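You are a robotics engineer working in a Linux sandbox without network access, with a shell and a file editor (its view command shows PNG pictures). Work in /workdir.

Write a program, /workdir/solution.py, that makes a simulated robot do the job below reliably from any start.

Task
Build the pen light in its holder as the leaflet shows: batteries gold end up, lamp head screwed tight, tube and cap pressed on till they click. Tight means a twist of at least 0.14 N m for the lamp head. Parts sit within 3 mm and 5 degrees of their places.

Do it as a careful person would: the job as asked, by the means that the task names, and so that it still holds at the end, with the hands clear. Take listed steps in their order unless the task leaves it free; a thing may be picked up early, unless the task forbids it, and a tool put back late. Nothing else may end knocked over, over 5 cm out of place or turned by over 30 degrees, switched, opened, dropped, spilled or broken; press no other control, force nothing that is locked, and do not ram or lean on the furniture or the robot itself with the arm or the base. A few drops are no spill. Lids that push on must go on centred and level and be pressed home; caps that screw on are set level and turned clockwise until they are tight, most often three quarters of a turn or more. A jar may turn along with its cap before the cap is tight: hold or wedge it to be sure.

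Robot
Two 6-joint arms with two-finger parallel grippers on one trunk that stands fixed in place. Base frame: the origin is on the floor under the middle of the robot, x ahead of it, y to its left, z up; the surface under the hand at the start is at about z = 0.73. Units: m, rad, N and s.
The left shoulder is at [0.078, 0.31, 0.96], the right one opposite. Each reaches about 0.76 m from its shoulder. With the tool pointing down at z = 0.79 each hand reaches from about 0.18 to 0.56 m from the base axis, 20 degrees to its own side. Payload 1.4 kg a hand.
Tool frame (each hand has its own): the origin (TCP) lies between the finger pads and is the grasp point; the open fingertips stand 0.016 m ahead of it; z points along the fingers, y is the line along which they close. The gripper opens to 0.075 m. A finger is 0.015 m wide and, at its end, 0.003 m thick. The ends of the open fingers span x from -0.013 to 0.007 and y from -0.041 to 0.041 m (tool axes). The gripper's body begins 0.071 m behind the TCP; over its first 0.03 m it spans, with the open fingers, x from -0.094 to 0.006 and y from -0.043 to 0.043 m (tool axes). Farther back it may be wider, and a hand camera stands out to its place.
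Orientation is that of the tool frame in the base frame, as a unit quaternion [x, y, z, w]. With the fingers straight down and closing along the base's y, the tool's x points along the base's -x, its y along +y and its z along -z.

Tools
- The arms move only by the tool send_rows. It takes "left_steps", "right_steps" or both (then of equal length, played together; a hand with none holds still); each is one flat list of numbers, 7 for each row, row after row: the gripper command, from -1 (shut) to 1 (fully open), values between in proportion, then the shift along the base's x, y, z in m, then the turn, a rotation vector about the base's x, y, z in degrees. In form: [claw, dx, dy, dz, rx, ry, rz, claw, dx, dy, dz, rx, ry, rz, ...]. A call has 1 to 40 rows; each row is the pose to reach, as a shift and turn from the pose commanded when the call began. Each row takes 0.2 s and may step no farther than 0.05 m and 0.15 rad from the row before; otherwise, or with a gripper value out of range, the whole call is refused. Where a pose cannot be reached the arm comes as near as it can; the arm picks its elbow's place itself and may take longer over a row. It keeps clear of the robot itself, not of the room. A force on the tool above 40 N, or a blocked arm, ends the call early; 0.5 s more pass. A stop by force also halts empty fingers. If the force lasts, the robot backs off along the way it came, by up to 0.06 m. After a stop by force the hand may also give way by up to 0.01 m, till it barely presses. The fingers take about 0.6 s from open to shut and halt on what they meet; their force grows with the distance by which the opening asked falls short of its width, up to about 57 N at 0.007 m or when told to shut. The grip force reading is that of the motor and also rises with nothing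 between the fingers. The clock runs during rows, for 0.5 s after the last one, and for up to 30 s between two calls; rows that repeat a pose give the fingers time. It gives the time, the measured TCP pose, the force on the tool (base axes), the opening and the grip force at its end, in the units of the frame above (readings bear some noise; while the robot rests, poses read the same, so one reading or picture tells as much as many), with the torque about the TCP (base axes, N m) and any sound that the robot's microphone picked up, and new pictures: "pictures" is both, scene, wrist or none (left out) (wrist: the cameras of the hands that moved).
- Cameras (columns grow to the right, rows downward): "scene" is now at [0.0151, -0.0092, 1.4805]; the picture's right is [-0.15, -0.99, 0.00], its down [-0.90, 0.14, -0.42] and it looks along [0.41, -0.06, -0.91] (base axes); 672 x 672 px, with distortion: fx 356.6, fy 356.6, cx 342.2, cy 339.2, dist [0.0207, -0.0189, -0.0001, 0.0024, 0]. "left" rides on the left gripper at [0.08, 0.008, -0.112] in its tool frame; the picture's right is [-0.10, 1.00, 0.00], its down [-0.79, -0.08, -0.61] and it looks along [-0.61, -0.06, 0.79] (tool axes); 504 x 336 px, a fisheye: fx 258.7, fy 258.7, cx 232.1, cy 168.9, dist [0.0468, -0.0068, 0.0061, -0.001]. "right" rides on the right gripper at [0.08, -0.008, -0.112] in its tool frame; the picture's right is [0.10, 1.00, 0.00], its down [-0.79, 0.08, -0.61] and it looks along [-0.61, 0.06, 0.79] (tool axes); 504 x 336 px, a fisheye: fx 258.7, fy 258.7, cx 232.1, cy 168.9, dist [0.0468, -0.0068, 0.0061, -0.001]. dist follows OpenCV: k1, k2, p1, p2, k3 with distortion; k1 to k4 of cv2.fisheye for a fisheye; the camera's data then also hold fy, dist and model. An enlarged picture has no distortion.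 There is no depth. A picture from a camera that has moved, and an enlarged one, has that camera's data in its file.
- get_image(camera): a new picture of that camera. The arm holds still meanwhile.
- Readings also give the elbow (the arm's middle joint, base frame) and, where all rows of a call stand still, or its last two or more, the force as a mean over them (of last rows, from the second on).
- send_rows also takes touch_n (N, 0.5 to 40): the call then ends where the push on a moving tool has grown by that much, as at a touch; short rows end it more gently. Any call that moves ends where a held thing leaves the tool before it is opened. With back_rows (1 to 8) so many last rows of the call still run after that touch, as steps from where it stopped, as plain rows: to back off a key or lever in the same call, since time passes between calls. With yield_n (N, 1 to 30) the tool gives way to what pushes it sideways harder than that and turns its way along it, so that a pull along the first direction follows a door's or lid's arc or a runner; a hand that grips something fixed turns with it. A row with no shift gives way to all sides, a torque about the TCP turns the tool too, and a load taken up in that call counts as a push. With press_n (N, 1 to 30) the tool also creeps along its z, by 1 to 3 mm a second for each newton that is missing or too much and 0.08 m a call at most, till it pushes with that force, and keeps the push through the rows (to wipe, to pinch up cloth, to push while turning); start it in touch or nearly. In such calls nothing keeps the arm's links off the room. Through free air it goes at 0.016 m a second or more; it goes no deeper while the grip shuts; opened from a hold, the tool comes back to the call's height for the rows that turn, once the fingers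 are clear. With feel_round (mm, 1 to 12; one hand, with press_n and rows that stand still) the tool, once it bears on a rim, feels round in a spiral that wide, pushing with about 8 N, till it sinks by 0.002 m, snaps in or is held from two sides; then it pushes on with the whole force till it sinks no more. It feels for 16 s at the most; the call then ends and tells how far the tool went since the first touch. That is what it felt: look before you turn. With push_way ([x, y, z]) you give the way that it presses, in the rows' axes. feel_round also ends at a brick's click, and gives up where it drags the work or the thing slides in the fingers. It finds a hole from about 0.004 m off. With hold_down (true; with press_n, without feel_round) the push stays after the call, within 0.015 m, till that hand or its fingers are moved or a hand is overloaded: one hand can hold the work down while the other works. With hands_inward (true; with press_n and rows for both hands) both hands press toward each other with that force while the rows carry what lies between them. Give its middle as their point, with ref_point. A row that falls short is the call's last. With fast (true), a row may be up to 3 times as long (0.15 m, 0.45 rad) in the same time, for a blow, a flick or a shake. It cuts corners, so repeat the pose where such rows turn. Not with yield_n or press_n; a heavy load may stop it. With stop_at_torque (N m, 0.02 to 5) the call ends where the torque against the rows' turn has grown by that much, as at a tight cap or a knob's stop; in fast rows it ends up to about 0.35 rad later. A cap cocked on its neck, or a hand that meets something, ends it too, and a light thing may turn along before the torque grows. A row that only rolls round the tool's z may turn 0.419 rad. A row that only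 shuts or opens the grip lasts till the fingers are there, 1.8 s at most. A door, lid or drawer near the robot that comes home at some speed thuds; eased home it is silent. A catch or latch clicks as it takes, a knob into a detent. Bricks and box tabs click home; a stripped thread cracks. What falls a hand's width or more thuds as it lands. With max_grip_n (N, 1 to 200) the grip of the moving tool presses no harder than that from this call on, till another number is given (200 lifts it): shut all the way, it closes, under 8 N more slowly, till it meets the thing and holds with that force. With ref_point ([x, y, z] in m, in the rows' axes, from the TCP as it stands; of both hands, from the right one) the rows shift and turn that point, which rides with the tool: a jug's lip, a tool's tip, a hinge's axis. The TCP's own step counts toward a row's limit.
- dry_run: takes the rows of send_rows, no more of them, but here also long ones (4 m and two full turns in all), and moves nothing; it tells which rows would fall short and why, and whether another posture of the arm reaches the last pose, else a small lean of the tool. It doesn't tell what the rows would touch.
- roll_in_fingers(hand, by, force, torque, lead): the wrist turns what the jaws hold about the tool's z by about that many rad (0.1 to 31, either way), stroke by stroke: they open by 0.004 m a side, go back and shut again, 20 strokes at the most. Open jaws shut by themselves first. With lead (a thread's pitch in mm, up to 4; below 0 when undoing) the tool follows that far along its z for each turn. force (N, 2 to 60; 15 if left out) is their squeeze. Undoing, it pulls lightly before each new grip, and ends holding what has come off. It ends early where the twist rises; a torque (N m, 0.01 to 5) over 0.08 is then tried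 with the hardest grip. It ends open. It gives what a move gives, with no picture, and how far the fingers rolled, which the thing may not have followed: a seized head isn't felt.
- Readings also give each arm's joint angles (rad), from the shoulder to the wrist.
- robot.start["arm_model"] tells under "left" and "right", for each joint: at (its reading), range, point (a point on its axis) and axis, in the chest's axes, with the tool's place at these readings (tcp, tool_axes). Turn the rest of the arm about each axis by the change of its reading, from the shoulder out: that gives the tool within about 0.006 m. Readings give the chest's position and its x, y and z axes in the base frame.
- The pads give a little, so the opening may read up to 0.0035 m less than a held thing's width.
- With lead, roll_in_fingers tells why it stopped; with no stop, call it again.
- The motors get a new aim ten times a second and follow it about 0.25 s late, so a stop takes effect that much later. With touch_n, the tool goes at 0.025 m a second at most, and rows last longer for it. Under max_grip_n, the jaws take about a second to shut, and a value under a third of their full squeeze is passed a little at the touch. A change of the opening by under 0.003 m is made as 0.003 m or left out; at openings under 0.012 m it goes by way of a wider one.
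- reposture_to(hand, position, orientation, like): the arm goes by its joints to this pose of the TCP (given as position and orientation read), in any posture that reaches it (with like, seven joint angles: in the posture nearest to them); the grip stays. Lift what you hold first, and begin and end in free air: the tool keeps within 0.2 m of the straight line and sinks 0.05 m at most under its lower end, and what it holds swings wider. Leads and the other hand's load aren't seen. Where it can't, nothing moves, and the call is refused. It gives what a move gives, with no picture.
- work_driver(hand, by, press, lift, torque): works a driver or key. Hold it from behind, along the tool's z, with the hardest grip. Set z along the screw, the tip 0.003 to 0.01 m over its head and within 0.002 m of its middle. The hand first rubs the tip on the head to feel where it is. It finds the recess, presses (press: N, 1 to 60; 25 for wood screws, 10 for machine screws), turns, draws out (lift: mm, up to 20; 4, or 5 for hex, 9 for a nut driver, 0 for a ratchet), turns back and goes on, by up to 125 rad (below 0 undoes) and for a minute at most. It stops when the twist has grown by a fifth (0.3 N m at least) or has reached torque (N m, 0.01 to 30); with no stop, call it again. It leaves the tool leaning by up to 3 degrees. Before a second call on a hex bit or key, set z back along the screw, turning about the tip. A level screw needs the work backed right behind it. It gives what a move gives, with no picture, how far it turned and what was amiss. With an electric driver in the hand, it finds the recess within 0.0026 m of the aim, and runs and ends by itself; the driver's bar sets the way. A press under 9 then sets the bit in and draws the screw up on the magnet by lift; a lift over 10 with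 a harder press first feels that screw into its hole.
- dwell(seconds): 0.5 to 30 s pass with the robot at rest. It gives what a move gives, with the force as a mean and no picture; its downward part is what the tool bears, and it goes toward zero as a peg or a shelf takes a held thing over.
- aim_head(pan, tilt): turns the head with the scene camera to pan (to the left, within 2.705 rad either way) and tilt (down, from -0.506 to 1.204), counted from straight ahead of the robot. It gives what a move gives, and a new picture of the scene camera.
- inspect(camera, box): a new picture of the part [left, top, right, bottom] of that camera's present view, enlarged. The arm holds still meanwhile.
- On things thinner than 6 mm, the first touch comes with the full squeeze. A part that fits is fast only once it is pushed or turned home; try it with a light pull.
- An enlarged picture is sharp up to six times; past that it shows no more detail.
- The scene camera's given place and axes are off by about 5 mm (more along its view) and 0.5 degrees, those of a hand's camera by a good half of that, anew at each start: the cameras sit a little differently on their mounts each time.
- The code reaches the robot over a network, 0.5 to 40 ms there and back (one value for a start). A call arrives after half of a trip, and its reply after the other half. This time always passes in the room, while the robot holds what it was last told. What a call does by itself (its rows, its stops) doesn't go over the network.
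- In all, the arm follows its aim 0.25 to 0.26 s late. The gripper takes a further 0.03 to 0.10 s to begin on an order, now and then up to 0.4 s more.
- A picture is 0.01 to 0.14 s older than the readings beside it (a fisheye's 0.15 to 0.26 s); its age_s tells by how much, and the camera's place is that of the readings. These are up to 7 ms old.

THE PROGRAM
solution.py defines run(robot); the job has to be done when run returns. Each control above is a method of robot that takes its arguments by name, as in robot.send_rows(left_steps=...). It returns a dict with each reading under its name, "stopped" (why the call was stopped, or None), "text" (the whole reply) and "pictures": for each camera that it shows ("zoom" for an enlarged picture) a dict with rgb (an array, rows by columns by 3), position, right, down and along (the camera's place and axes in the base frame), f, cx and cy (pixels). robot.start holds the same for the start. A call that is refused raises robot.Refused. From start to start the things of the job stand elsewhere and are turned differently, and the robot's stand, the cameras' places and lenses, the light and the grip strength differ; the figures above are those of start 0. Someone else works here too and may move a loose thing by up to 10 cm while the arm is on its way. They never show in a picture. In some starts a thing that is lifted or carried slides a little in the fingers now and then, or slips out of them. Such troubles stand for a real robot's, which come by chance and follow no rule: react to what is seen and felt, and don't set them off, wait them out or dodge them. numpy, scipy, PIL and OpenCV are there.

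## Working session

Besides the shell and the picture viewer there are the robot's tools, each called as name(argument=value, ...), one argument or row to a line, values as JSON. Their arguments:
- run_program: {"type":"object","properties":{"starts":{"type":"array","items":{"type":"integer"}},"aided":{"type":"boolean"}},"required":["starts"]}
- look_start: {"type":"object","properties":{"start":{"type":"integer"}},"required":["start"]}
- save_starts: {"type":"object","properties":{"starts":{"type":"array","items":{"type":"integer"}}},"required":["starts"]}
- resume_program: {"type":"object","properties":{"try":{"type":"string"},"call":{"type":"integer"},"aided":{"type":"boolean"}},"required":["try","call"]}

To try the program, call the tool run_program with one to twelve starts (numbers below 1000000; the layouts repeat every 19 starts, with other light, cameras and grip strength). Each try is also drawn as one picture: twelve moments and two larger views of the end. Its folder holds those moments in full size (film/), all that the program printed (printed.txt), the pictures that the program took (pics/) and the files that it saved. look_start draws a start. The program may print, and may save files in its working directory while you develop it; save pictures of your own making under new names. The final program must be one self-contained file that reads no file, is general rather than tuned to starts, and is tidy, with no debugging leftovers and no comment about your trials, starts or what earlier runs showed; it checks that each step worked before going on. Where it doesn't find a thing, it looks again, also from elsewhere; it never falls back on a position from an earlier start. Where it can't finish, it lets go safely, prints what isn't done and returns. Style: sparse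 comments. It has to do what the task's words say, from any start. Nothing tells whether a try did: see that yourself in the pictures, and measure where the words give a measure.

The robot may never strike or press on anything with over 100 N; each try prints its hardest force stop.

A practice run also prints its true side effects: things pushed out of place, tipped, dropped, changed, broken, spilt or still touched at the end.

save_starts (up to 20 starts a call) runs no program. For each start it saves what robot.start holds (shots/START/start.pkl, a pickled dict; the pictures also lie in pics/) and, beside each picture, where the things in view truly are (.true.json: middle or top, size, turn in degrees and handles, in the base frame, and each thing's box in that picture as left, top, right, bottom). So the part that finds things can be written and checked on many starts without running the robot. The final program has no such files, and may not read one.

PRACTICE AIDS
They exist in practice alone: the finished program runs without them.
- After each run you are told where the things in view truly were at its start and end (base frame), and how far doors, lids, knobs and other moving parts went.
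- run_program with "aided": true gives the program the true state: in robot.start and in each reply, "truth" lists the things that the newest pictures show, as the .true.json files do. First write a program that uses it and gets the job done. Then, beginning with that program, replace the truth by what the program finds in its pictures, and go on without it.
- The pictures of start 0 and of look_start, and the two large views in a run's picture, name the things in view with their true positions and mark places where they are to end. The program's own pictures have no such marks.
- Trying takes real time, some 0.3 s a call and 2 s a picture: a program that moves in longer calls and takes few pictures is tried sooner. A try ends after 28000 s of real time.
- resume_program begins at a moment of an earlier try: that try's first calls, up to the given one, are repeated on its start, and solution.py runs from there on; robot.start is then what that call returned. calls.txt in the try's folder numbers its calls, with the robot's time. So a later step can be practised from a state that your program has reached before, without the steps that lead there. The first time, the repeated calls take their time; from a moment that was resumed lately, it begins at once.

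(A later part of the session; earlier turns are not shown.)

```bash
cd /workdir && wc -l src/*.py && cat src/a_kin.py src/b_shape.py src/c_parts.py
```

```text
  134 src/a_kin.py
  141 src/b_shape.py
  118 src/c_parts.py
  254 src/d_vision.py
  288 src/e_arm.py
  249 src/f_scene.py
  211 src/g_plan.py
  434 src/h_job.py
 1829 total
from collections import namedtuple
from contextlib import contextmanager, suppress
from functools import lru_cache

import cv2
import numpy as np
from scipy import ndimage
from scipy.spatial import ConvexHull
from scipy.spatial.transform import Rotation

UP = np.array([0.0, 0.0, 1.0])
TABLE = 0.73
SIDES = ("left", "right")


# ---------------------------------------------------------------- geometry

def unit(v):
    return v / np.maximum(np.linalg.norm(v, axis=-1, keepdims=True), 1e-12)


def norm(v):
    return np.linalg.norm(v, axis=-1)


def exp_rot(v):
    return cv2.Rodrigues(np.asarray(v, float))[0]


def log_rot(R):
    return Rotation.from_matrix(R).as_rotvec()


def pose(p=(0, 0, 0), R=None):
    T = np.eye(4)
    T[:3, 3] = p
    if R is not None:
        T[:3, :3] = R
    return T


def inv(T):
    return pose(-T[:3, :3].T @ T[:3, 3], T[:3, :3].T)


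def apply(T, points):
    return np.asarray(points, float) @ T[:3, :3].T + T[:3, 3]


def moved(T, step):
    """T shifted by step[:3] and turned about its own origin by step[3:], in outer axes."""
    turn = exp_rot(step[3:]) if len(step) == 6 else np.eye(3)
    return pose(T[:3, 3] + step[:3], turn @ T[:3, :3])


def gap(T, goal):
    return np.r_[goal[:3, 3] - T[:3, 3], log_rot(goal[:3, :3] @ T[:3, :3].T)]


def spin(degrees):
    return pose(R=exp_rot(np.radians(degrees) * UP))


def raised(T, height):
    return pose(height * UP) @ T


def tool_axes(heading, tilt):
    """Jaws level, fingers leaning from straight down by tilt toward heading (degrees)."""
    angles = np.stack(np.broadcast_arrays(heading, 180.0 - np.asarray(tilt)), -1)
    return Rotation.from_euler("ZY", angles, degrees=True).as_matrix()


# ---------------------------------------------------------------- arm model

SHOULDER = {"left": np.array([0.06, 0.3, 0.96]), "right": np.array([0.06, -0.3, 0.96])}
UPPER_ARM, FOREARM, BEND, WRIST = 0.264, np.hypot(0.245, 0.06), np.arctan2(0.06, 0.245), 0.074
WRIST_TO_TCP = np.array([0.044, 0.0, 0.1663])
Q_LOW = np.array([-2.5, -1.536, BEND, -1.536, -1.536, -2.059])
Q_HIGH = np.array([2.5, 2.059, 3.054, 1.536, 1.536, 2.059])


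def wrist_pose(side, T):
    """For one or many tool poses, the pose of the link that carries the hand, with z along it and y level."""
    W = T @ pose(-WRIST_TO_TCP)
    level = unit(np.cross(UP, W[..., :3, 3] - SHOULDER[side]))
    across = unit(np.cross(level, T[..., :3, 2]))
    W[..., :3, :3] = np.stack([across, level, np.cross(across, level)], -1)
    return W


def joints_for(side, T):
    """Joint angles for one or many tool poses; nan where out of reach."""
    x, z = T[..., :3, 0], T[..., :3, 2]
    across, level, link, wrist = np.moveaxis(wrist_pose(side, T)[..., :3, :], -1, 0)
    wrist, out = wrist - SHOULDER[side], np.cross(level, UP)
    pitch = np.arctan2((z * out).sum(-1), z[..., 2]) % (2 * np.pi)
    reach = wrist - WRIST * link - 0.02 * out
    c = ((reach ** 2).sum(-1) - UPPER_ARM ** 2 - FOREARM ** 2) / (2 * UPPER_ARM * FOREARM)
    elbow = np.arccos(np.where(np.abs(c) <= 1, c, np.nan))
    lift = np.arctan2((reach * out).sum(-1), reach[..., 2])
    lift = lift - np.arctan2(FOREARM * np.sin(elbow), UPPER_ARM + FOREARM * c)
    swing = np.arcsin(np.clip((z * level).sum(-1), -1, 1))
    roll = np.arctan2((x * np.cross(z, across)).sum(-1), (x * across).sum(-1))
    yaw = np.arctan2(out[..., 1], out[..., 0])
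    return np.stack([yaw, lift, elbow + BEND, pitch - lift - elbow - BEND, swing, roll], -1)


def chain(side, q):
    """The tool pose, a point on each joint axis, and those axes."""
    out = np.array([np.cos(q[0]), np.sin(q[0]), 0.0])
    level = np.array([-out[1], out[0], 0.0])

    def lean(angle):
        return out * np.sin(angle) + UP * np.cos(angle)

    pitch = q[1] + q[2] + q[3]
    links = [SHOULDER[side], 0.02 * out, UPPER_ARM * lean(q[1]),
             FOREARM * lean(q[1] + q[2] - BEND), WRIST * lean(pitch), np.zeros(3)]
    points = np.cumsum(links, 0)
    across = lean(pitch + np.pi / 2)
    z = lean(pitch) * np.cos(q[4]) + level * np.sin(q[4])
    x = across * np.cos(q[5]) + np.cross(z, across) * np.sin(q[5])
    R = np.stack([x, np.cross(z, x), z], 1)
    return pose(points[5] + R @ WRIST_TO_TCP, R), points, np.array([UP, level, level, level, -across, z])


def tool_pose(side, q):
    return chain(side, q)[0]


def jacobian(side, q):
    T, points, axes = chain(side, q)
    return np.r_[np.cross(axes, T[:3, 3] - points).T, axes.T]


# ---------------------------------------------------------------- shapes

# How the colour changes on crossing an edge inward, and how much any other change counts.
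NONE, ANY, LIGHT, DARK, RED, GREEN, GOLD, GLASS = range(8)
CUES = np.array([[0, 0, 0], [0, 0, 0], [0.3, 0.4, 0.3], [-0.3, -0.4, -0.3], [1, -1.1, 0],
                 [-1, 1.05, 0], [0.7, 0, -1], [-0.6, 0, 0.7]], np.float32)
LENIENCY = np.array([0, 0.6, 0, 0, 0, 0, 0, 0.4], np.float32)


def ring(radius, z, half_side=0.0, count=48):
    angle = (np.arange(count) + 0.5) * 2 * np.pi / count
    way = np.c_[np.cos(angle), np.sin(angle)]
    return np.c_[way * radius + np.sign(way) * half_side, np.full(count, z)]


def rect(x0, x1, y0, y1, z):
    return np.array([[x1, y1, z], [x0, y1, z], [x0, y0, z], [x1, y0, z]], float)


class Shape:
    """Sampled edges and convex pieces of a rigid thing. Measures are given in mm."""

    def __init__(self, opaque=True):
        self.opaque = opaque
        self.edges = np.zeros((0, 7, 3))  # point, tangent, two normals, two inward ways, three cues
        self.pieces, self.tinted, self.hulls = [], [], []

    @property
    def corners(self):
        return np.concatenate(self.pieces)

    def solid(self, points, tinted=True):
        """A convex piece; a tinted one has the colour by which the thing is found."""
        points = np.reshape(points, (-1, 3)) / 1000.0
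        self.hulls.append(np.unique(ConvexHull(points).equations.round(6), axis=0))
        self.pieces.append(points)
        self.tinted.append(tinted)
        return self

    def loft(self, rings, cues, creases=None, spacing=0.002):
        """A skin over the rings: a silhouette cue for each band, and cues for rings seen face on."""
        rings = np.array(rings) / 1000.0
        after = np.roll(rings, -1, 1)
        middle = (rings[:-1] + rings[1:] + after[:-1] + after[1:]) / 4
        normal = unit(np.cross(after[1:] - rings[:-1], rings[1:] - after[:-1]))
        rows = [self.edges]

        def add(a, b, middles, normals, marks):
            tangent = unit(b - a)
            ways = [unit(np.cross(tangent, np.cross(m - a, tangent))) for m in middles]
            counts = np.maximum(np.round(norm(b - a) / spacing), 1).astype(int) * any(marks)
            share = np.concatenate([(np.arange(n) + 0.5) / max(n, 1) for n in counts])
            row = np.repeat(np.stack([a, tangent, *normals, *ways, a * 0 + marks], 1), counts, 0)
            row[:, 0] += share[:, None] * np.repeat(b - a, counts, 0)
            rows.append(row)

        for k, cue in enumerate(cues):
            if rings[k + 1, 0, 2] != rings[k, 0, 2]:
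                add(rings[k], rings[k + 1], (middle[k], np.roll(middle[k], 1, 0)),
                    (normal[k], np.roll(normal[k], 1, 0)), (cue, cue, NONE))
            if k:
                add(rings[k], after[k], middle[k - 1:k + 1], normal[k - 1:k + 1],
                    (cues[k - 1], cue, (creases or {}).get(k, NONE)))
        self.edges = np.concatenate(rows)
        return self

    def lathe(self, profile, cues, creases=None):
        return self.loft([ring(r, z) for r, z in profile], cues, creases)

    def drum(self, radius, low, high, tinted=True):
        return self.solid([ring(radius, low, count=24), ring(radius, high, count=24)], tinted)

    def box(self, x0, x1, y0, y1, low, high, cue):
        x, y = (x0 + x1) / 2, (y0 + y1) / 2
        walls = [rect(x0, x1, y0, y1, low), rect(x0, x1, y0, y1, high)]
        rings = [rect(x, x, y, y, low), *walls, rect(x, x, y, y, high)]
        return self.loft(rings, [cue] * 3, spacing=0.003).solid(walls)

    def outline(self, eye):
        """Points, tangents, inward ways and cues of the edges that face the eye."""
        e = self.edges
        ray = eye - e[:, 0]
        one, two = (ray * e[:, 2]).sum(1) > 0, (ray * e[:, 3]).sum(1) > 0
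        cue = np.select([one & two, one, two], [e[:, 6, 2], e[:, 6, 0], e[:, 6, 1]], NONE).astype(int)
        inward = np.where(one[:, None], e[:, 4], e[:, 5])
        inward = np.where((one & two)[:, None], inward, -unit(e[:, 2] + e[:, 3]))
        keep = cue != NONE
        return e[keep, 0], e[keep, 1], inward[keep], cue[keep]

    def hides(self, eye, points, margin):
        hidden = np.zeros(len(points), bool)
        for planes in self.hulls * self.opaque:
            start = planes[:, :3] @ eye + planes[:, 3] - margin
            slope = (points - eye) @ planes[:, :3].T + 1e-12
            at = -start / slope
            enter = np.where(slope < 0, at, 0).max(1, initial=0)
            hidden |= (enter > 0) & (enter < np.where(slope > 0, at, 1).min(1, initial=1))
        return hidden

    def distance(self, points):
        return np.min([(points @ planes[:, :3].T + planes[:, 3]).max(-1) for planes in self.hulls], 0)

    def cloud(self, spacing):
        """Points that fill the shape, among them its corners."""
        share = np.linspace(0, 0.5, 5)[:, None, None, None]
        points = np.concatenate([(share * p + (1 - share) * p[:, None]).reshape(-1, 3) for p in self.pieces])
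        spaced = np.unique(np.round(points / spacing), axis=0, return_index=True)[1]
        return np.unique(np.r_[self.corners, points[spaced]], axis=0)


class Body:
    """A shape, or a bare frame, posed in its parent or else in the base frame."""

    kind = None

    def __init__(self, shape, T, parent=None):
        self.shape, self.T, self.parent = shape, T, parent

    @property
    def world(self):
        return self.parent.world @ self.T if self.parent else self.T

    @property
    def middle(self):
        corners = self.shape.corners
        return apply(self.world, (corners.min(0) + corners.max(0)) / 2)

    @property
    def radius(self):
        return norm(np.ptp(self.shape.corners, axis=0)) / 2

    def nudge(self, step):
        self.T = moved(self.T, step)

    def lineage(self):
        return [self] + (self.parent.lineage() if self.parent else [])

    def attach(self, parent):
        self.T, self.parent = inv(parent.world) @ self.world if parent else self.world, parent


# ---------------------------------------------------------------- the things of the job

def holder_shape():
    return Shape().box(-30, 30, -30, 30, 0, 36, DARK).box(-11.7, 11.7, -52, 52, 0, 4, DARK)


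def battery_shape():
    profile = [(0, 0), (5.15, 0), (5.15, 31), (5.15, 43.6), (0, 43.6)]
    shape = Shape().lathe(profile, [GREEN, GREEN, GOLD, GOLD], {2: GREEN})
    return shape.drum(5.15, 0, 31).drum(5.15, 29, 43.6, False)


def grip_shape():
    body = [ring(7.5, -55, 10.5, 24), ring(7.5, -13.5, 10.5, 24), ring(6, -12, 10.5, 24)]
    neck = [(15.55, -12), (15.55, -4), (15.3, -3), (15.3, 0), (13.5, 0), (0, 0)]
    return (Shape().loft(body + [ring(0, -12, 0, 24)], [ANY] * 3).solid(body, False)
            .lathe(neck, [ANY, NONE, ANY, ANY, NONE], {4: LIGHT}).drum(15.3, -14, 0, False))


def head_shape():
    profile = [(0, 0), (18.9, 0), (19.3, 3), (19.3, 20.3), (18.9, 23.3), (14.5, 23.3), (14.5, 30.3),
               (13, 31.8), (0, 31.8)]
    return (Shape().lathe(profile, [DARK] * 5 + [ANY] * 3, {5: DARK})
            .drum(18.9, 0, 23.3).drum(14.3, 21, 30.5).drum(5.5, 30, 35.5, False))


def tube_shape():
    profile = [(0, 0), (17, 0), (17, 3), (17, 109), (17, 112), (0, 112)]
    shape = Shape(opaque=False).lathe(profile, [ANY, ANY, GLASS, ANY, ANY], dict.fromkeys(range(1, 5), ANY))
    return shape.lathe([(14.9, 8), (14.9, 104)], [GLASS]).drum(17, 0, 112)


def liner_shape():
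    profile = [(0, 0), (12.8, 0), (14.1, 0), (14.1, 100), (12.8, 100), (0, 100)]
    return Shape().lathe(profile, [NONE, RED, RED, RED, NONE], {1: LIGHT, 4: LIGHT}).drum(14.1, 0, 100)


def cap_shape():
    profile = [(0, 0), (17.4, 0), (19.8, 0), (19.8, 16.1), (17, 19), (0, 19)]
    return Shape().lathe(profile, [NONE] + [RED] * 4, {1: ANY}).drum(19.8, 0, 16.1).drum(17, 0, 19)


def finger_shape(sign):
    cuts = [(-88, 7, 2, 25, -57), (-51, 7, 1.5, 19, -40), (-37, 7.5, 1.2, 12.6, -25),
            (-18, 6.5, 0, 6.8, -2), (-10.8, 7.5, 0, 4.5, 6), (-3, 7.5, 0.1, 2.8, 16)]
    rings = [(rect(*cut) * [1, sign, 1])[::sign] for cut in cuts]
    shape = Shape().loft(rings + [np.tile(rings[-1].mean(0), (4, 1))], [NONE] * 2 + [DARK] * 4, spacing=0.0015)
    for pair in zip(rings, rings[1:]):
        shape.solid(pair)
    return shape


def palm_shape():
    camera = [(x, y, z) for x, z in [(92, -102), (68, -118), (74, -138), (100, -117)] for y in (-20, 20)]
    shape = Shape().solid(camera)
    for *sides, low, high in [(-90, 7, -50, 50, -85, -57), (-75, -13, -31, 31, -200, -85),
                              (-13, 72, -15, 15, -140, -120)]:
        shape.solid([rect(*sides, low), rect(*sides, high)])
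    return shape


class Kind:
    """A kind of thing. Its frame lies in the middle of its lower end, with z along its axis.

    rests: the tilts at which it can lie on a table, each with the turn after which it looks the same.
    holds: heights on its axis, each with the point of the tool that may go there and a cost."""

    def __init__(self, name, colour, shape, rests, holds=(), squeeze=25):
        self.name, self.colour, self.shape = name, colour, shape
        self.rests, self.holds, self.squeeze = rests, holds, squeeze
        self.radius, self.height = norm(shape.corners[:, :2]).max(), shape.corners[:, 2].max()
        self.end_for_end = pose(self.height * UP, exp_rot([np.pi, 0, 0]))

    def resting_poses(self, step, reversible=True):
        """How it can rest on a level surface, its middle over the origin."""
        for tilt, period in self.rests.items():
            period = period if reversible else period and 360
            R = exp_rot([0, np.radians(tilt), 0])
            T = pose([-R[0, 2] * self.height / 2, 0, -(self.shape.corners @ R[2]).min()], R)
            yield from (spin(angle - period / 2) @ T for angle in range(0, period or 1, step))


PAD, PAD_END, PAD_TIP = np.array([[0.001, 0, 0.008], [0.004, 0, 0.0125], [0.001, 0, 0.019]])
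HOLDER = Kind("holder", "dark", holder_shape(), {0: 180})
GRIP = Kind("grip", None, grip_shape(), {})
BLOCK = Kind("battery block", "block", Shape().box(-65, 65, -22, 22, 0, 18, ANY), {0: 180})
BATTERY = Kind("battery", "green", battery_shape(), {0: 0, 90: 360, 180: 0},
               [(0.037, PAD, 0), (0.038, PAD_END, 1)])
HEAD = Kind("lamp head", "dark", head_shape(), {0: 0, 90: 360, 161: 360},
            [(0.015, PAD, 0), (0.02, PAD_END, 2), (0.03, PAD_END, 7), (0.0295, PAD_TIP, 15)])
TUBE = Kind("clear tube", "glass", tube_shape(), {0: 0, 90: 180},
            [(0.05, PAD, 0), (0.075, PAD, 0.5), (0.095, PAD, 0.7), (0.06, PAD_END, 3), (0.1, PAD_END, 4)])
LINER = Kind("pink liner", "pink", liner_shape(), {0: 0, 90: 180}, [(0.09, PAD, 0), (0.09, PAD_END, 3)], 10)
CAP = Kind("end cap", "pink", cap_shape(), {0: 0, 90: 360, 180: 0},
           [(0.013, PAD, 0), (0.012, PAD_END, 2), (0.006, PAD, 3), (0.014, PAD_TIP, 12)], 20)

NECK = pose([0, 0, 0.091])  # the top of the grip, in its holder
TUBE_TOP = pose(TUBE.height * UP)
SLOTS = [pose([x, 0, 0.005]) for x in (-0.04, 0, 0.04)]
CHAMBERS = [spin(angle) @ pose([0.0075, 0, 0]) for angle in (0, 120, 240)]


class Part(Body):
    def __init__(self, kind, T, parent=None):
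        super().__init__(kind.shape, T, parent)
        self.kind, self.reversible = kind, kind.rests.get(90) == 180

    @property
    def loose(self):
        return not self.parent or self.parent.kind is BLOCK

    def choose_top(self, way):
        """Of two ends that look alike, the one that lies that way is the top from now on."""
        if self.world[:3, 2] @ way < 0:
            self.T = self.T @ self.kind.end_for_end
        self.reversible = False
```

```bash
cd /workdir && cat src/e_arm.py src/g_plan.py
```

```text
# ---------------------------------------------------------------- cameras and arms

TABLE_COLOUR = np.array([161.0, 148.0, 110.0])
STIFFNESS = np.array([80.0, 80, 80, 10, 10, 10])  # N m per rad
FRICTION = np.array([0.008, 0.029, 0.022, 0.021, 0.016, 0.016])  # rad that a joint trails its command
SAG = np.array([0, -0.005, -0.005, 0, 0, 0])
BACKLASH = np.array([0.003, 0.001, 0.001, 0.002, 0.002, 0.002])
SHOULDER_DOWN = np.eye(6)[1]
SLACK = spread(1.5, 0.25)  # of the hand's true pose, beyond what the arm's calibration explains
OPEN = 0.075


class Setback(Exception):
    """A step went wrong and may be tried again."""


class Resistance(Setback):
    """A turn or a push was stopped by what it works against."""


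class Camera(Body):
    def __init__(self, robot, name, picture, hand=None):
        u, _, v = np.linalg.svd(np.stack([picture[axis] for axis in ("right", "down", "along")], 1))
        super().__init__(None, pose(picture["position"], u @ v))
        self.attach(hand)
        self.robot, self.name, self.lens = robot, name, picture
        rgb = np.asarray(picture["rgb"])
        self.size = np.array(rgb.shape[1::-1])
        spots = self.pixels(np.mgrid[0.22:0.75:30j, -0.6:0.6:60j, TABLE:1].reshape(3, -1).T).astype(int)
        spots = spots[((spots >= 0) & (spots < self.size)).all(1)]
        colours = rgb[spots[:, 1], spots[:, 0]] + 1.0
        gain = TABLE_COLOUR / np.median(colours[colours.sum(1) > 0.7 * np.median(colours.sum(1))], 0)
        self.gain = gain / gain.mean()

    def pixels(self, points):
        """Roughly where points lie in the whole picture."""
        local = apply(inv(self.world), points)
        angle = np.minimum(np.arctan2(norm(local[..., :2]), local[..., 2]), 1.5)[..., None]
        radius = angle if self.lens.get("model") == "fisheye" else np.tan(angle)
        return [self.lens["cx"], self.lens["cy"]] + self.lens["f"] * radius * unit(local[..., :2])

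    def view(self, point, radius):
        half = self.lens["f"] * radius / norm(point - self.world[:3, 3])
        half = np.clip(half, self.size[0] / 12, self.size.min() / 2 - 1)
        middle = np.clip(self.pixels(point), half + 0.5, self.size - half - 0.5)
        reply = self.robot.inspect(camera=self.name, box=np.r_[middle - half, middle + half].tolist())
        return View(reply["pictures"]["zoom"], self, self.gain)


class Arm:
    """q holds the joints as read and aim as commanded; hand is where the tool is believed to truly be."""

    def __init__(self, robot, side, belief, arms):
        self.robot, self.side, self.belief, self.arms = robot, side, belief, arms
        self.q = self.aim = self.joints_in(robot.start)
        self.offset, self.sag, self.friction = np.zeros(6), SAG, FRICTION
        self.rocking = np.full(6, 1.8)
        self.opening, self.width, self.held, self.snapped = OPEN, OPEN, None, False
        self.hand = Body(palm_shape(), tool_pose(side, self.q))
        self.fingers = [Body(finger_shape(sign), pose(), self.hand) for sign in (1, -1)]
        self.camera = Camera(robot, side, robot.start["pictures"][side], self.hand)
        self.foot = Body(None, pose())
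        belief.reset(self, np.diag(np.radians([0.7, 0.6, 0.8, 4, 1.5, 2.5]) ** 2))
        belief.reset(self.foot, spread([15, 12, 7], 0))
        belief.reset(self.camera, spread(2.5, 0.25))
        belief.reset(self.hand, SLACK)
        belief.carry(self.hand, [self.foot, self], np.c_[np.eye(6), jacobian(side, self.q)], SLACK)
        self.read(robot.start)

    @property
    def other(self):
        return next(arm for arm in self.arms if arm is not self)

    def nudge(self, step):
        self.offset = self.offset + step

    def joints_in(self, reply):
        angles, mirror = reply[self.side + "_joint angles"], 1 if self.side == "right" else -1
        return np.array([mirror * angles[0], angles[1], angles[3], angles[4],
                         mirror * (np.pi / 2 - angles[5]), mirror * angles[6]])

    def pose_at(self, q):
        return self.foot.T @ tool_pose(self.side, q + self.offset)

    def readings_for(self, poses):
        return joints_for(self.side, inv(self.foot.T) @ poses) - self.offset

    def joints(self, T):
        """The readings at which the hand truly has the pose T, going by where it truly is now."""
        q = self.readings_for(moved(T, gap(self.hand.T, self.pose_at(self.q))))
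        if not ((q > Q_LOW + 0.02) & (q < Q_HIGH - 0.02)).all():
            raise Setback("a pose is out of reach")
        return q

    def rates(self, point):
        """How a point that rides with the hand moves with each joint."""
        _, points, axes = chain(self.side, self.q + self.offset)
        return np.cross(axes, point - points).T

    def read(self, reply, driven=False):
        old, new = self.q, self.joints_in(reply)
        new = np.where(driven | (np.abs(new - old) > 0.0035), new, old)  # an idle joint only rattles
        keep = np.exp(-np.abs(new - old).sum())
        self.hand.T = moved(self.pose_at(new), keep * gap(self.pose_at(old), self.hand.T))
        before, after = (jacobian(self.side, q + self.offset) for q in (old, new))
        weights = np.c_[keep * np.eye(6), (1 - keep) * np.eye(6), after - keep * before]
        noise = (1 - keep ** 2) * SLACK + after * (driven * BACKLASH) ** 2 @ after.T
        self.belief.carry(self.hand, [self.hand, self.foot, self], weights, noise)
        self.q, self.reply, self.width = new, reply, reply[self.side + "_width"]
        for finger, sign in zip(self.fingers, (1, -1)):
            finger.T = pose([0, sign * self.width / 2, 0])

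    def strides(self, start, end):
        step = gap(tool_pose(self.side, start), tool_pose(self.side, end))
        return np.linspace(start, end, int(max(norm(step[:3]) / 0.045, norm(step[3:]) / 0.14)) + 2)[1:]

    def play(self, path, **options):
        """Commands a row for each set of joint angles, or more where one would be too long."""
        path = np.clip([self.aim, *path], Q_LOW + 0.005, Q_HIGH - 0.005)
        path = np.concatenate([self.strides(*pair) for pair in zip(path, path[1:])])
        for at in range(0, len(path), 40):
            start, rows = tool_pose(self.side, self.aim), []
            for q in path[at:at + 40]:
                step = gap(start, tool_pose(self.side, q))
                rows += [2 * self.opening / OPEN - 1, *step[:3], *np.degrees(step[3:])]
            try:
                reply = self.robot.send_rows(**{self.side + "_steps": [float(x) for x in rows]}, **options)
            except self.robot.Refused as refusal:
                raise Setback(f"a move was refused: {refusal}") from refusal
            self.read(reply, np.abs(path - self.q - self.sag).max(0) > 0.8 * self.friction)
            self.snapped |= "snap" in reply["text"] or "click" in reply["text"]
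            stop = reply["stopped"] or "out of reach" * ("out of reach" in reply["text"])
            self.aim = q
            if reply["stopped"]:
                self.rebase(reply)
            if self.held and ("left the tool" in stop or self.width < 0.003):
                name, self.held = self.held.kind.name, None
                raise Setback(f"the {name} slipped out of the fingers")
            if stop:
                resisted = "torque" in stop or "blocked" in stop
                raise (Resistance if resisted else Setback)(f"the {self.side} arm: {stop}")

    def rebase(self, reply):
        """A stop makes both arms hold where they are. Sets this one's command to a known pose."""
        for arm in self.arms:
            arm.aim = arm.joints_in(reply)
        T = tool_pose(self.side, self.aim)
        with suppress(self.robot.Refused):
            self.read(self.robot.reposture_to(
                hand=self.side, position=T[:3, 3].tolist(), like=list(reply[self.side + "_joint angles"]),
                orientation=Rotation.from_matrix(T[:3, :3]).as_quat().tolist()))
            note("rebased", mrad(self.q - self.aim))  #DBG

    def move(self, *stops, pace=1.0, rest=2, **options):
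        """Commands straight joint paths through the stops, eased at both ends of each."""
        path = [self.aim]
        for stop in stops:
            start = path[-1]
            speeds = np.array([jacobian(self.side, q) @ (stop - start) for q in np.linspace(start, stop, 4)])
            count = int(max(norm(speeds[:, :3]).max() / 0.03, norm(speeds[:, 3:]).max() / 0.09) / pace) + 1
            share = np.arange(1, count + 1)[:, None] / count
            path += list(start + (stop - start) * share ** 2 * (3 - 2 * share))
        self.play(path[1:] + path[-1:] * rest, **options)

    def follow(self, *goals, force=0, **options):
        """Takes the joints through the goals, commanding each ahead by what its friction takes."""
        path = np.array([self.q, *goals])
        ways = np.clip(np.diff(path, axis=0) / 0.001, -1, 1)
        leads = self.sag + self.friction * ways + [self.lean(q, PAD, force) for q in goals]
        self.move(self.q + leads[0], *(path[1:] + leads), **options)
        return ways[-1]

    def catch_up(self, goal):
        """Commands those joints further that friction has left short of the goal."""
        for _ in range(2):
            short = goal - self.q
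            short *= (np.abs(short) > 0.008) & (short * (self.aim - self.q - self.sag) > 0)
            if short.any():
                self.move(self.aim + np.clip(short, -0.025, 0.025), pace=0.5)

    def sweep(self, *goals):
        """Follows a path through free air, and learns the friction from where the lighter joints stop."""
        way = self.follow(*goals).astype(int) * [1, 0, 1, 1, 1, 1]
        short = np.clip(goals[-1] - self.q, -0.01, 0.01)
        self.sag = self.sag + 0.15 * short * way ** 2
        self.friction = np.clip(self.friction + 0.15 * short * way, 0.6 * FRICTION, 1.6 * FRICTION)
        self.catch_up(goals[-1])

    def slide(self, T):
        """Moves the hand slowly and straight toward a true pose. Gives the joints aimed at."""
        step = gap(self.hand.T, T)
        count = int(max(norm(step[:3]) / 0.008, np.abs(self.joints(T) - self.q).max() / 0.025)) + 1
        goals = [self.joints(moved(self.hand.T, step * (k + 1) / count)) for k in range(count)]
        self.follow(*goals, pace=0.5)
        return goals[-1]

    def glide(self, T):
        self.catch_up(self.slide(T))

    def over(self, goal, height):
        """The pose from which lowering the shoulder by that height leads to the goal."""
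        twist = jacobian(self.side, self.joints(goal) + self.offset)[:, 1]
        return moved(goal, twist * height / twist[2])

    def trim(self, goal, tip, within):
        """Aims a point of the tool from just over its goal, so that lowering the shoulder takes it there.

        True if there was nothing to correct."""
        for count in range(4):
            here = apply(self.hand.T, tip)
            way, rates = apply(goal, tip) - here, self.rates(here)
            level = (np.eye(3) - np.outer(rates[:, 1] / rates[2, 1], UP))[:2]
            miss, effects = level @ way, level @ rates[:, 3:5]
            askew = norm(gap(self.hand.T, self.over(goal, -way[2]))[3:5])
            note("  miss", miss, "above", -way[2], "lean", round(np.degrees(askew), 1) + .1)  #DBG
            if norm(miss) < within and askew < 0.04 and 0.001 < -way[2] < 0.016:
                return count == 0
            change = np.linalg.solve(effects, miss)
            if askew + norm(change) < 0.04 and 0.003 < rates[2, 3:5] @ change - way[2] < 0.015:
                needed = norm((effects * change).T) > 0.45 * within
                self.settle(self.q + [0, 0, 0, *change, 0], np.array([3, 4])[needed])
            else:
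                if not 0.004 < (self.q - self.joints(goal))[1] * rates[2, 1] < 0.014:
                    self.glide(self.over(goal, 0.009))
                self.settle(self.joints(goal), [0, 2, 3, 4, 5])
        return False

    def turn(self, T, centre, angles, **options):
        """Takes the hand through the pose T turned by each angle about an upright axis."""
        self.follow(*(self.joints(pose(centre) @ spin(angle) @ pose(-centre) @ T) for angle in angles), **options)

    def settle(self, goal, joints):
        """Rocks the commands of some joints ever less about their goal, so that friction leaves them there."""
        chosen = np.isin(np.arange(6), joints)
        middle = np.where(chosen, goal, self.q) + self.sag
        swings = np.linspace(self.rocking, 0.8, 14) * chosen * self.friction * [1, 1, -1, 1, -1, 1]
        wanted = goal - self.q
        self.play([(self.aim + middle) / 2, middle, *(middle + swing * (-1) ** k for k, swing in enumerate(swings)),
                   middle, middle])
        short = chosen * (goal - self.q)
        stuck = chosen & (np.abs(short - wanted) < 0.25 * np.abs(wanted))
        self.rocking = np.clip(self.rocking + 0.25 * stuck - 0.03 * chosen, 1.8, 2.6)
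        self.sag = self.sag + 0.5 * np.clip(short, -0.02, 0.02)

    def lower(self, depth, force=4, within=0.001):
        """Lowers the tool by the shoulder alone, or till it meets about that force.

        If the shoulder has just gone down, the lead that it needed then is the measure of its friction."""
        begin = apply(self.hand.T, PAD)
        rate = -self.rates(begin)[2, 1]
        lead = friction = (self.aim - self.q - self.sag)[1]
        if lead < 0.6 * FRICTION[1]:
            lead, friction = 0.7 * FRICTION[1], 1.25 * FRICTION[1]
        aim = self.q + self.sag + lead * SHOULDER_DOWN
        for _ in range(9):
            left = apply(self.hand.T, PAD)[2] - begin[2] + depth
            if left < within or (aim - self.q - self.sag)[1] > friction + force * rate / STIFFNESS[1]:
                break
            before, aim = aim, aim + max(left / rate, 0.003) * SHOULDER_DOWN
            self.move(*np.linspace(before, aim, 4))

    def lean(self, q, point, force):
        """How far the commands must lie beyond the joints to bear straight down at a point of the tool."""
        T, points, axes = chain(self.side, q + self.offset)
        return -force * np.cross(axes, apply(T, point) - points)[:, 2] / STIFFNESS

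    def push(self, point, way, forces):
        """Lowers a point of the tool that far and bears down on it with each force in turn. True at a click."""
        start = self.q + self.sag
        start[1] += self.friction[1] - way / self.rates(point)[2, 1]
        lean = 1.12 * self.lean(self.q, apply(inv(self.hand.T), point), 1)  # the links give a little too
        for force in forces:
            ramp = np.arange(0, force + 1, 2)
            with suppress(Resistance):
                self.play(start + np.outer([*ramp, force, *ramp[::-1]], lean))
            note("pressed", force, apply(self.hand.T, PAD) - point)  #DBG
            if self.snapped:
                return True
        return False

    def relax(self):
        self.move(self.q + self.sag, pace=0.5)

    def set_jaws(self, opening, squeeze=200):
        self.opening = min(opening, OPEN)
        self.play([self.aim] * 3, max_grip_n=squeeze)


# ---------------------------------------------------------------- planning grasps and ways

SPIN_STEP = 6
SPINS = np.array([spin(angle) for angle in range(0, 360, SPIN_STEP)])
PALM_POINTS, FINGER_POINTS = palm_shape().cloud(0.022), finger_shape(1).cloud(0.02)
WRIST_POINTS = Shape().box(-92, -30, -29, 29, -29, 29, ANY).cloud(0.04)
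FOREARM_POINTS = Shape().box(-28, 28, -32, 32, -150, 25, ANY).cloud(0.04)
HOVER = 0.035
EASY_MARGIN = np.array([0.4, 0.4, 0.55, 0.4, 0.5, 0.4])  # rad from the joints' limits
LEAST_MARGIN = np.array([0.08, 0.08, 0.18, 0.08, 0.18, 0.08])

# start and goal are the part's poses, grasp is the tool's pose in the part's frame.
Plan = namedtuple("Plan", "cost arm grasp start goal", defaults=(np.inf, None, None, None, None))


def hand_points(opening):
    finger = FINGER_POINTS + [0, opening / 2, 0]
    return np.r_[PALM_POINTS, finger, finger * [1, -1, 1]]


def wide_enough(kind):
    return 2 * kind.radius + 0.02


def apply_each(poses, points):
    return points @ poses[:, :3, :3].transpose(0, 2, 1) + poses[:, None, :3, 3]


def arm_points(arm, poses, local):
    """For each tool pose, where these points of the tool lie, and points of the wrist and forearm."""
    wrists, bends = wrist_pose(arm.side, poses), np.nan_to_num(joints_for(arm.side, poses)[:, 3:4]) + BEND
    forearms = wrists @ pose(-WRIST * UP)
    forearms[:, :3, :3] = wrists[:, :3, :3] @ Rotation.from_euler("y", -bends).as_matrix()
    return np.hstack([apply_each(poses, local), apply_each(wrists, WRIST_POINTS), apply_each(forearms, FOREARM_POINTS)])


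def blindness(arm, sights):
    """A cost for lines of sight, given as points in the tool frame, that the hand is in the way of."""
    return 100 * np.clip(0.025 - arm.hand.shape.distance(sights).min(1), 0, 0.035)


def ways_round(part, T):
    """Poses that differ from T only by the part's symmetry."""
    ends = [pose(), part.kind.end_for_end] if part.reversible else [pose()]
    return np.concatenate([T @ end @ SPINS for end in ends])


@lru_cache
def grasps(kind):
    """Tool poses in the part's frame, each with its cost."""
    turns = tool_axes(0, np.arange(-180, 180, 4 if kind.height > 0.04 else 2))
    options = [(pose(height * UP - R @ pad, R), cost) for height, pad, cost in kind.holds for R in turns]
    return [(grasp, cost) for grasp, cost in options if kind.shape.distance(apply(grasp, PALM_POINTS)).min() > 0.01]


class Planner:
    def __init__(self, scene):
        self.scene = scene
        self.failures = []  # arms and tool poses that didn't get round a part

    def room(self, points, ignored):
        """How far the points lie from whatever is on the table, or from just under its top."""
        scene = self.scene
        cells = np.moveaxis((points - np.r_[BENCH[0], TABLE]) / CELL, -1, 0)
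        free = ndimage.map_coordinates(scene.distances, cells, order=1, mode="nearest")
        free = np.minimum(free, points[..., 2] - TABLE + 0.003)
        for body in scene.things + scene.hands:
            if not any(link in ignored for link in body.lineage()):
                near = norm(points - body.middle) < body.radius + 0.04
                free[near] = np.minimum(free[near], body.shape.distance(apply(inv(body.world), points[near])))
        return free

    def strain(self, arm, poses, seat=None):
        """A cost that grows as the joints near their limits, at the poses or hovering over them."""
        motions = seat.approach(arm) if seat else [pose(HOVER * UP)]
        q = arm.readings_for(np.array([poses] + [motion @ poses for motion in motions]))
        margin = np.nan_to_num(np.minimum(q - Q_LOW, Q_HIGH - q)).min(0)
        cost = 25 * (np.maximum(EASY_MARGIN - margin, 0) ** 2).sum(-1) + 0.3 * q[0, ..., 4] ** 2
        return np.where((margin > LEAST_MARGIN).all(-1), cost, np.inf)

    def costs(self, arm, poses, part, seat=None):
        """The strain of each tool pose, and a cost for coming close to anything but the part."""
        cost = self.strain(arm, poses, seat)
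        fine = np.isfinite(cost)
        if fine.any():
            points = arm_points(arm, poses[fine], hand_points(wide_enough(part.kind)))
            doubt = np.minimum(0.001 + 0.07 * norm(points - apply_each(poses[fine], PAD_END[None])), 0.016)
            spare = (self.room(points, [arm.hand, part]) / doubt).min(1)
            cost[fine] += np.where(spare > 0.5, 3 * np.maximum(2 - spare, 0) ** 2, np.inf)
        for failed, T in self.failures:
            cost += 4 * (failed is arm) * (np.abs((poses - T) * [1, 1, 1, 6]).max((1, 2)) < 0.35)
        return cost

    def carrier(self, part, goals, seat=None, sweep=0, care=1.0):
        """A function that gives the best way to bring the part from a pose to one of the goals.

        sweep: by how many degrees it is to be turned clockwise there.
        care: how much a firm hold counts, and views of the part's lower end."""
        holds, hold_costs = map(np.array, zip(*grasps(part.kind)))
        options = []
        for arm in self.scene.arms:
            seen = np.linalg.inv(holds @ arm.camera.T)
            aside = np.clip(-np.arctan2(seen[:, 1, 3], seen[:, 2, 3]) - 0.5, 0, 0.4)
            end_on = (unit(seen[:, :3, 3]) * seen[:, :3, 2]).sum(1) ** 16
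            costs = care * (hold_costs + 15 * aside + 5 * end_on)
            least = costs + self.strain(arm, goals @ holds[:, None], seat).min(1)
            options += [(least[k], costs[k], arm, k) for k in np.flatnonzero(np.isfinite(least))]
        options.sort(key=lambda option: option[0])

        @lru_cache(None)
        def leaving(arm, k):
            poses, sight = goals @ holds[k], np.linspace(goals[0, :3, 3], arm.other.camera.world[:3, 3], 20)
            costs = self.costs(arm, poses, part, seat)
            if seat:
                costs += blindness(arm, (sight - poses[:, None, :3, 3]) @ poses[:, :3, :3])
            costs = np.max([np.roll(costs, n) for n in range(round(sweep / SPIN_STEP) + 1)], 0)
            return costs.min(), goals[costs.argmin()]

        def carry(start, limit=np.inf):
            starts, best = ways_round(part, start), Plan(limit)
            for least, cost, arm, k in options:
                if least >= best.cost:
                    break
                strain = self.strain(arm, starts @ holds[k]).min()
                if least + strain < best.cost and cost + leaving(arm, k)[0] + strain < best.cost:
                    taking, (onward, goal) = self.costs(arm, starts @ holds[k], part), leaving(arm, k)
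                    if cost + taking.min() + onward < best.cost:
                        best = Plan(cost + taking.min() + onward, arm, holds[k], starts[taking.argmin()], goal)
            return best

        return carry

    def in_place(self, part):
        """The best way to take hold of a part where it is."""
        plan = self.carrier(part, part.world @ SPINS)(part.world)
        if not plan.arm:
            raise Setback(f"there is no room to take hold of the {part.kind.name}")
        return plan._replace(start=plan.goal)

    def vantage(self, arm, point, sink):
        """Joints at which the hand's camera has a close, level view of the pen, while the other hand may sink."""
        other, R = arm.other, tool_axes(0, 52)
        stands = [pose([-away, 0, TABLE + 0.205 - point[2]] - R @ arm.camera.T[:3, 3], R) for away in (0.27, 0.32, 0.38)]
        poses = np.concatenate([pose(point) @ SPINS @ stand for stand in stands])
        eyes, points = (poses @ arm.camera.T)[:, :3, 3], arm_points(arm, poses, hand_points(OPEN))
        room = self.room(np.concatenate([points, points + sink * UP], 1), [arm.hand]).min(1)
        costs = (self.strain(arm, poses) + 100 * np.maximum(0.06 - room, 0) + 10 * norm(eyes - point)
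                 + blindness(other, apply(inv(other.hand.T), np.linspace(point, eyes, 20, axis=1)))
                 + (unit(eyes - point) @ unit(other.camera.world[:3, 3] - point)) ** 2)
        note("vantage", arm.side, float(costs.min()) + .1, float(room[costs.argmin()]), costs.argmin() * 6)  #DBG
        return arm.joints(poses[costs.argmin()]) if costs.min() < 8 else arm.q

    def berths(self, part):
        """Poses in which the part can be left on a free spot of the table, each with a cost."""
        grid = np.mgrid[0.32:0.58:0.04, -0.4:0.41:0.04, TABLE:1].reshape(3, -1).T
        rings = np.array([ring(radius, 0.012, count=24) for radius in np.arange(0, 0.11, 0.015)])
        free = self.room(grid[:, None, None] + rings, [part] + self.scene.hands).min(2) > 0.014
        sizes, spots = 0.015 * np.logical_and.accumulate(free, 1).sum(1), []
        for k in np.argsort(0.05 * norm(np.abs(grid) - [0.42, 0.2, TABLE]) - sizes):
            if sizes[k] > part.radius + 0.01 and all(norm(grid[k] - spot) > 0.11 for spot in spots):
                spots.append(grid[k])
        slim = part.kind.height / part.kind.radius
        return [(pose(spot) @ T, 0.25 * T[2, 2] ** 2 * slim + 3 * (1 - T[2, 2]) / slim)
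                for spot in spots[:6] for T in part.kind.resting_poses(30, part.reversible)]

    def detour(self, part, carry_on, limit):
        """The best way to lay the part where it can be taken better. The cost includes the way on from there."""
        carry_back, best = self.carrier(part, ways_round(part, part.world), care=0.3), Plan(limit)
        for T, cost in sorted(self.berths(part), key=lambda berth: berth[1]):
            back = carry_back(T, best.cost - cost)
            if back.arm:
                cost += back.cost + carry_on(T, min(best.cost - cost - back.cost, 40)).cost
                if cost < best.cost - 0.01:
                    best = back._replace(cost=cost, start=back.goal, goal=back.start)
        return best

    def berth_for_held(self, arm):
        part, best = arm.held, (np.inf, None)
        for T, cost in self.berths(part):
            goals = ways_round(part, T)
            costs = cost + self.costs(arm, raised(goals, 0.004) @ inv(part.T), part)
            if costs.min() < best[0]:
                best = costs.min(), goals[costs.argmin()]
        if best[1] is None:
            raise Setback(f"there is no room to put the {part.kind.name} down")
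        return best[1]

    def route(self, arm, goal):
        """Joint stops that lead to the goal, with the arm lifted at the shoulder as far as is needed."""
        local = hand_points(arm.width)
        if arm.held:
            local = np.r_[local, apply(arm.held.T, arm.held.shape.cloud(0.015))]

        def clearance(path):
            poses = np.array([arm.pose_at(q) for q in path])
            return poses[:, :3, 3], self.room(arm_points(arm, poses, local), [arm.hand]).min(1)

        ends = list(zip(*clearance([arm.q, goal])))

        def shortfall(a, b, count):
            places, room = clearance(np.linspace(a, b, count))
            wanted = np.min([clear - 0.004 + 0.15 * norm(places - end) for end, clear in ends], 0)
            return max((np.minimum(wanted, 0.035) - room).max(), 0)

        lifts = np.outer([0, 0.08, 0.18, 0.3, 0.45, 0.65], -SHOULDER_DOWN)
        outs, ins = ([(q + lift, shortfall(q, q + lift, 8), -lift[1]) for lift in lifts] for q in (arm.q, goal))
        routes = [(max(bad_out, bad_in, shortfall(a, b, 24)) + 0.003 * (up + down), a, b)
                  for a, bad_out, up in outs for b, bad_in, down in ins]
        return [*min(routes, key=lambda route: route[0])[1:], goal]
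```

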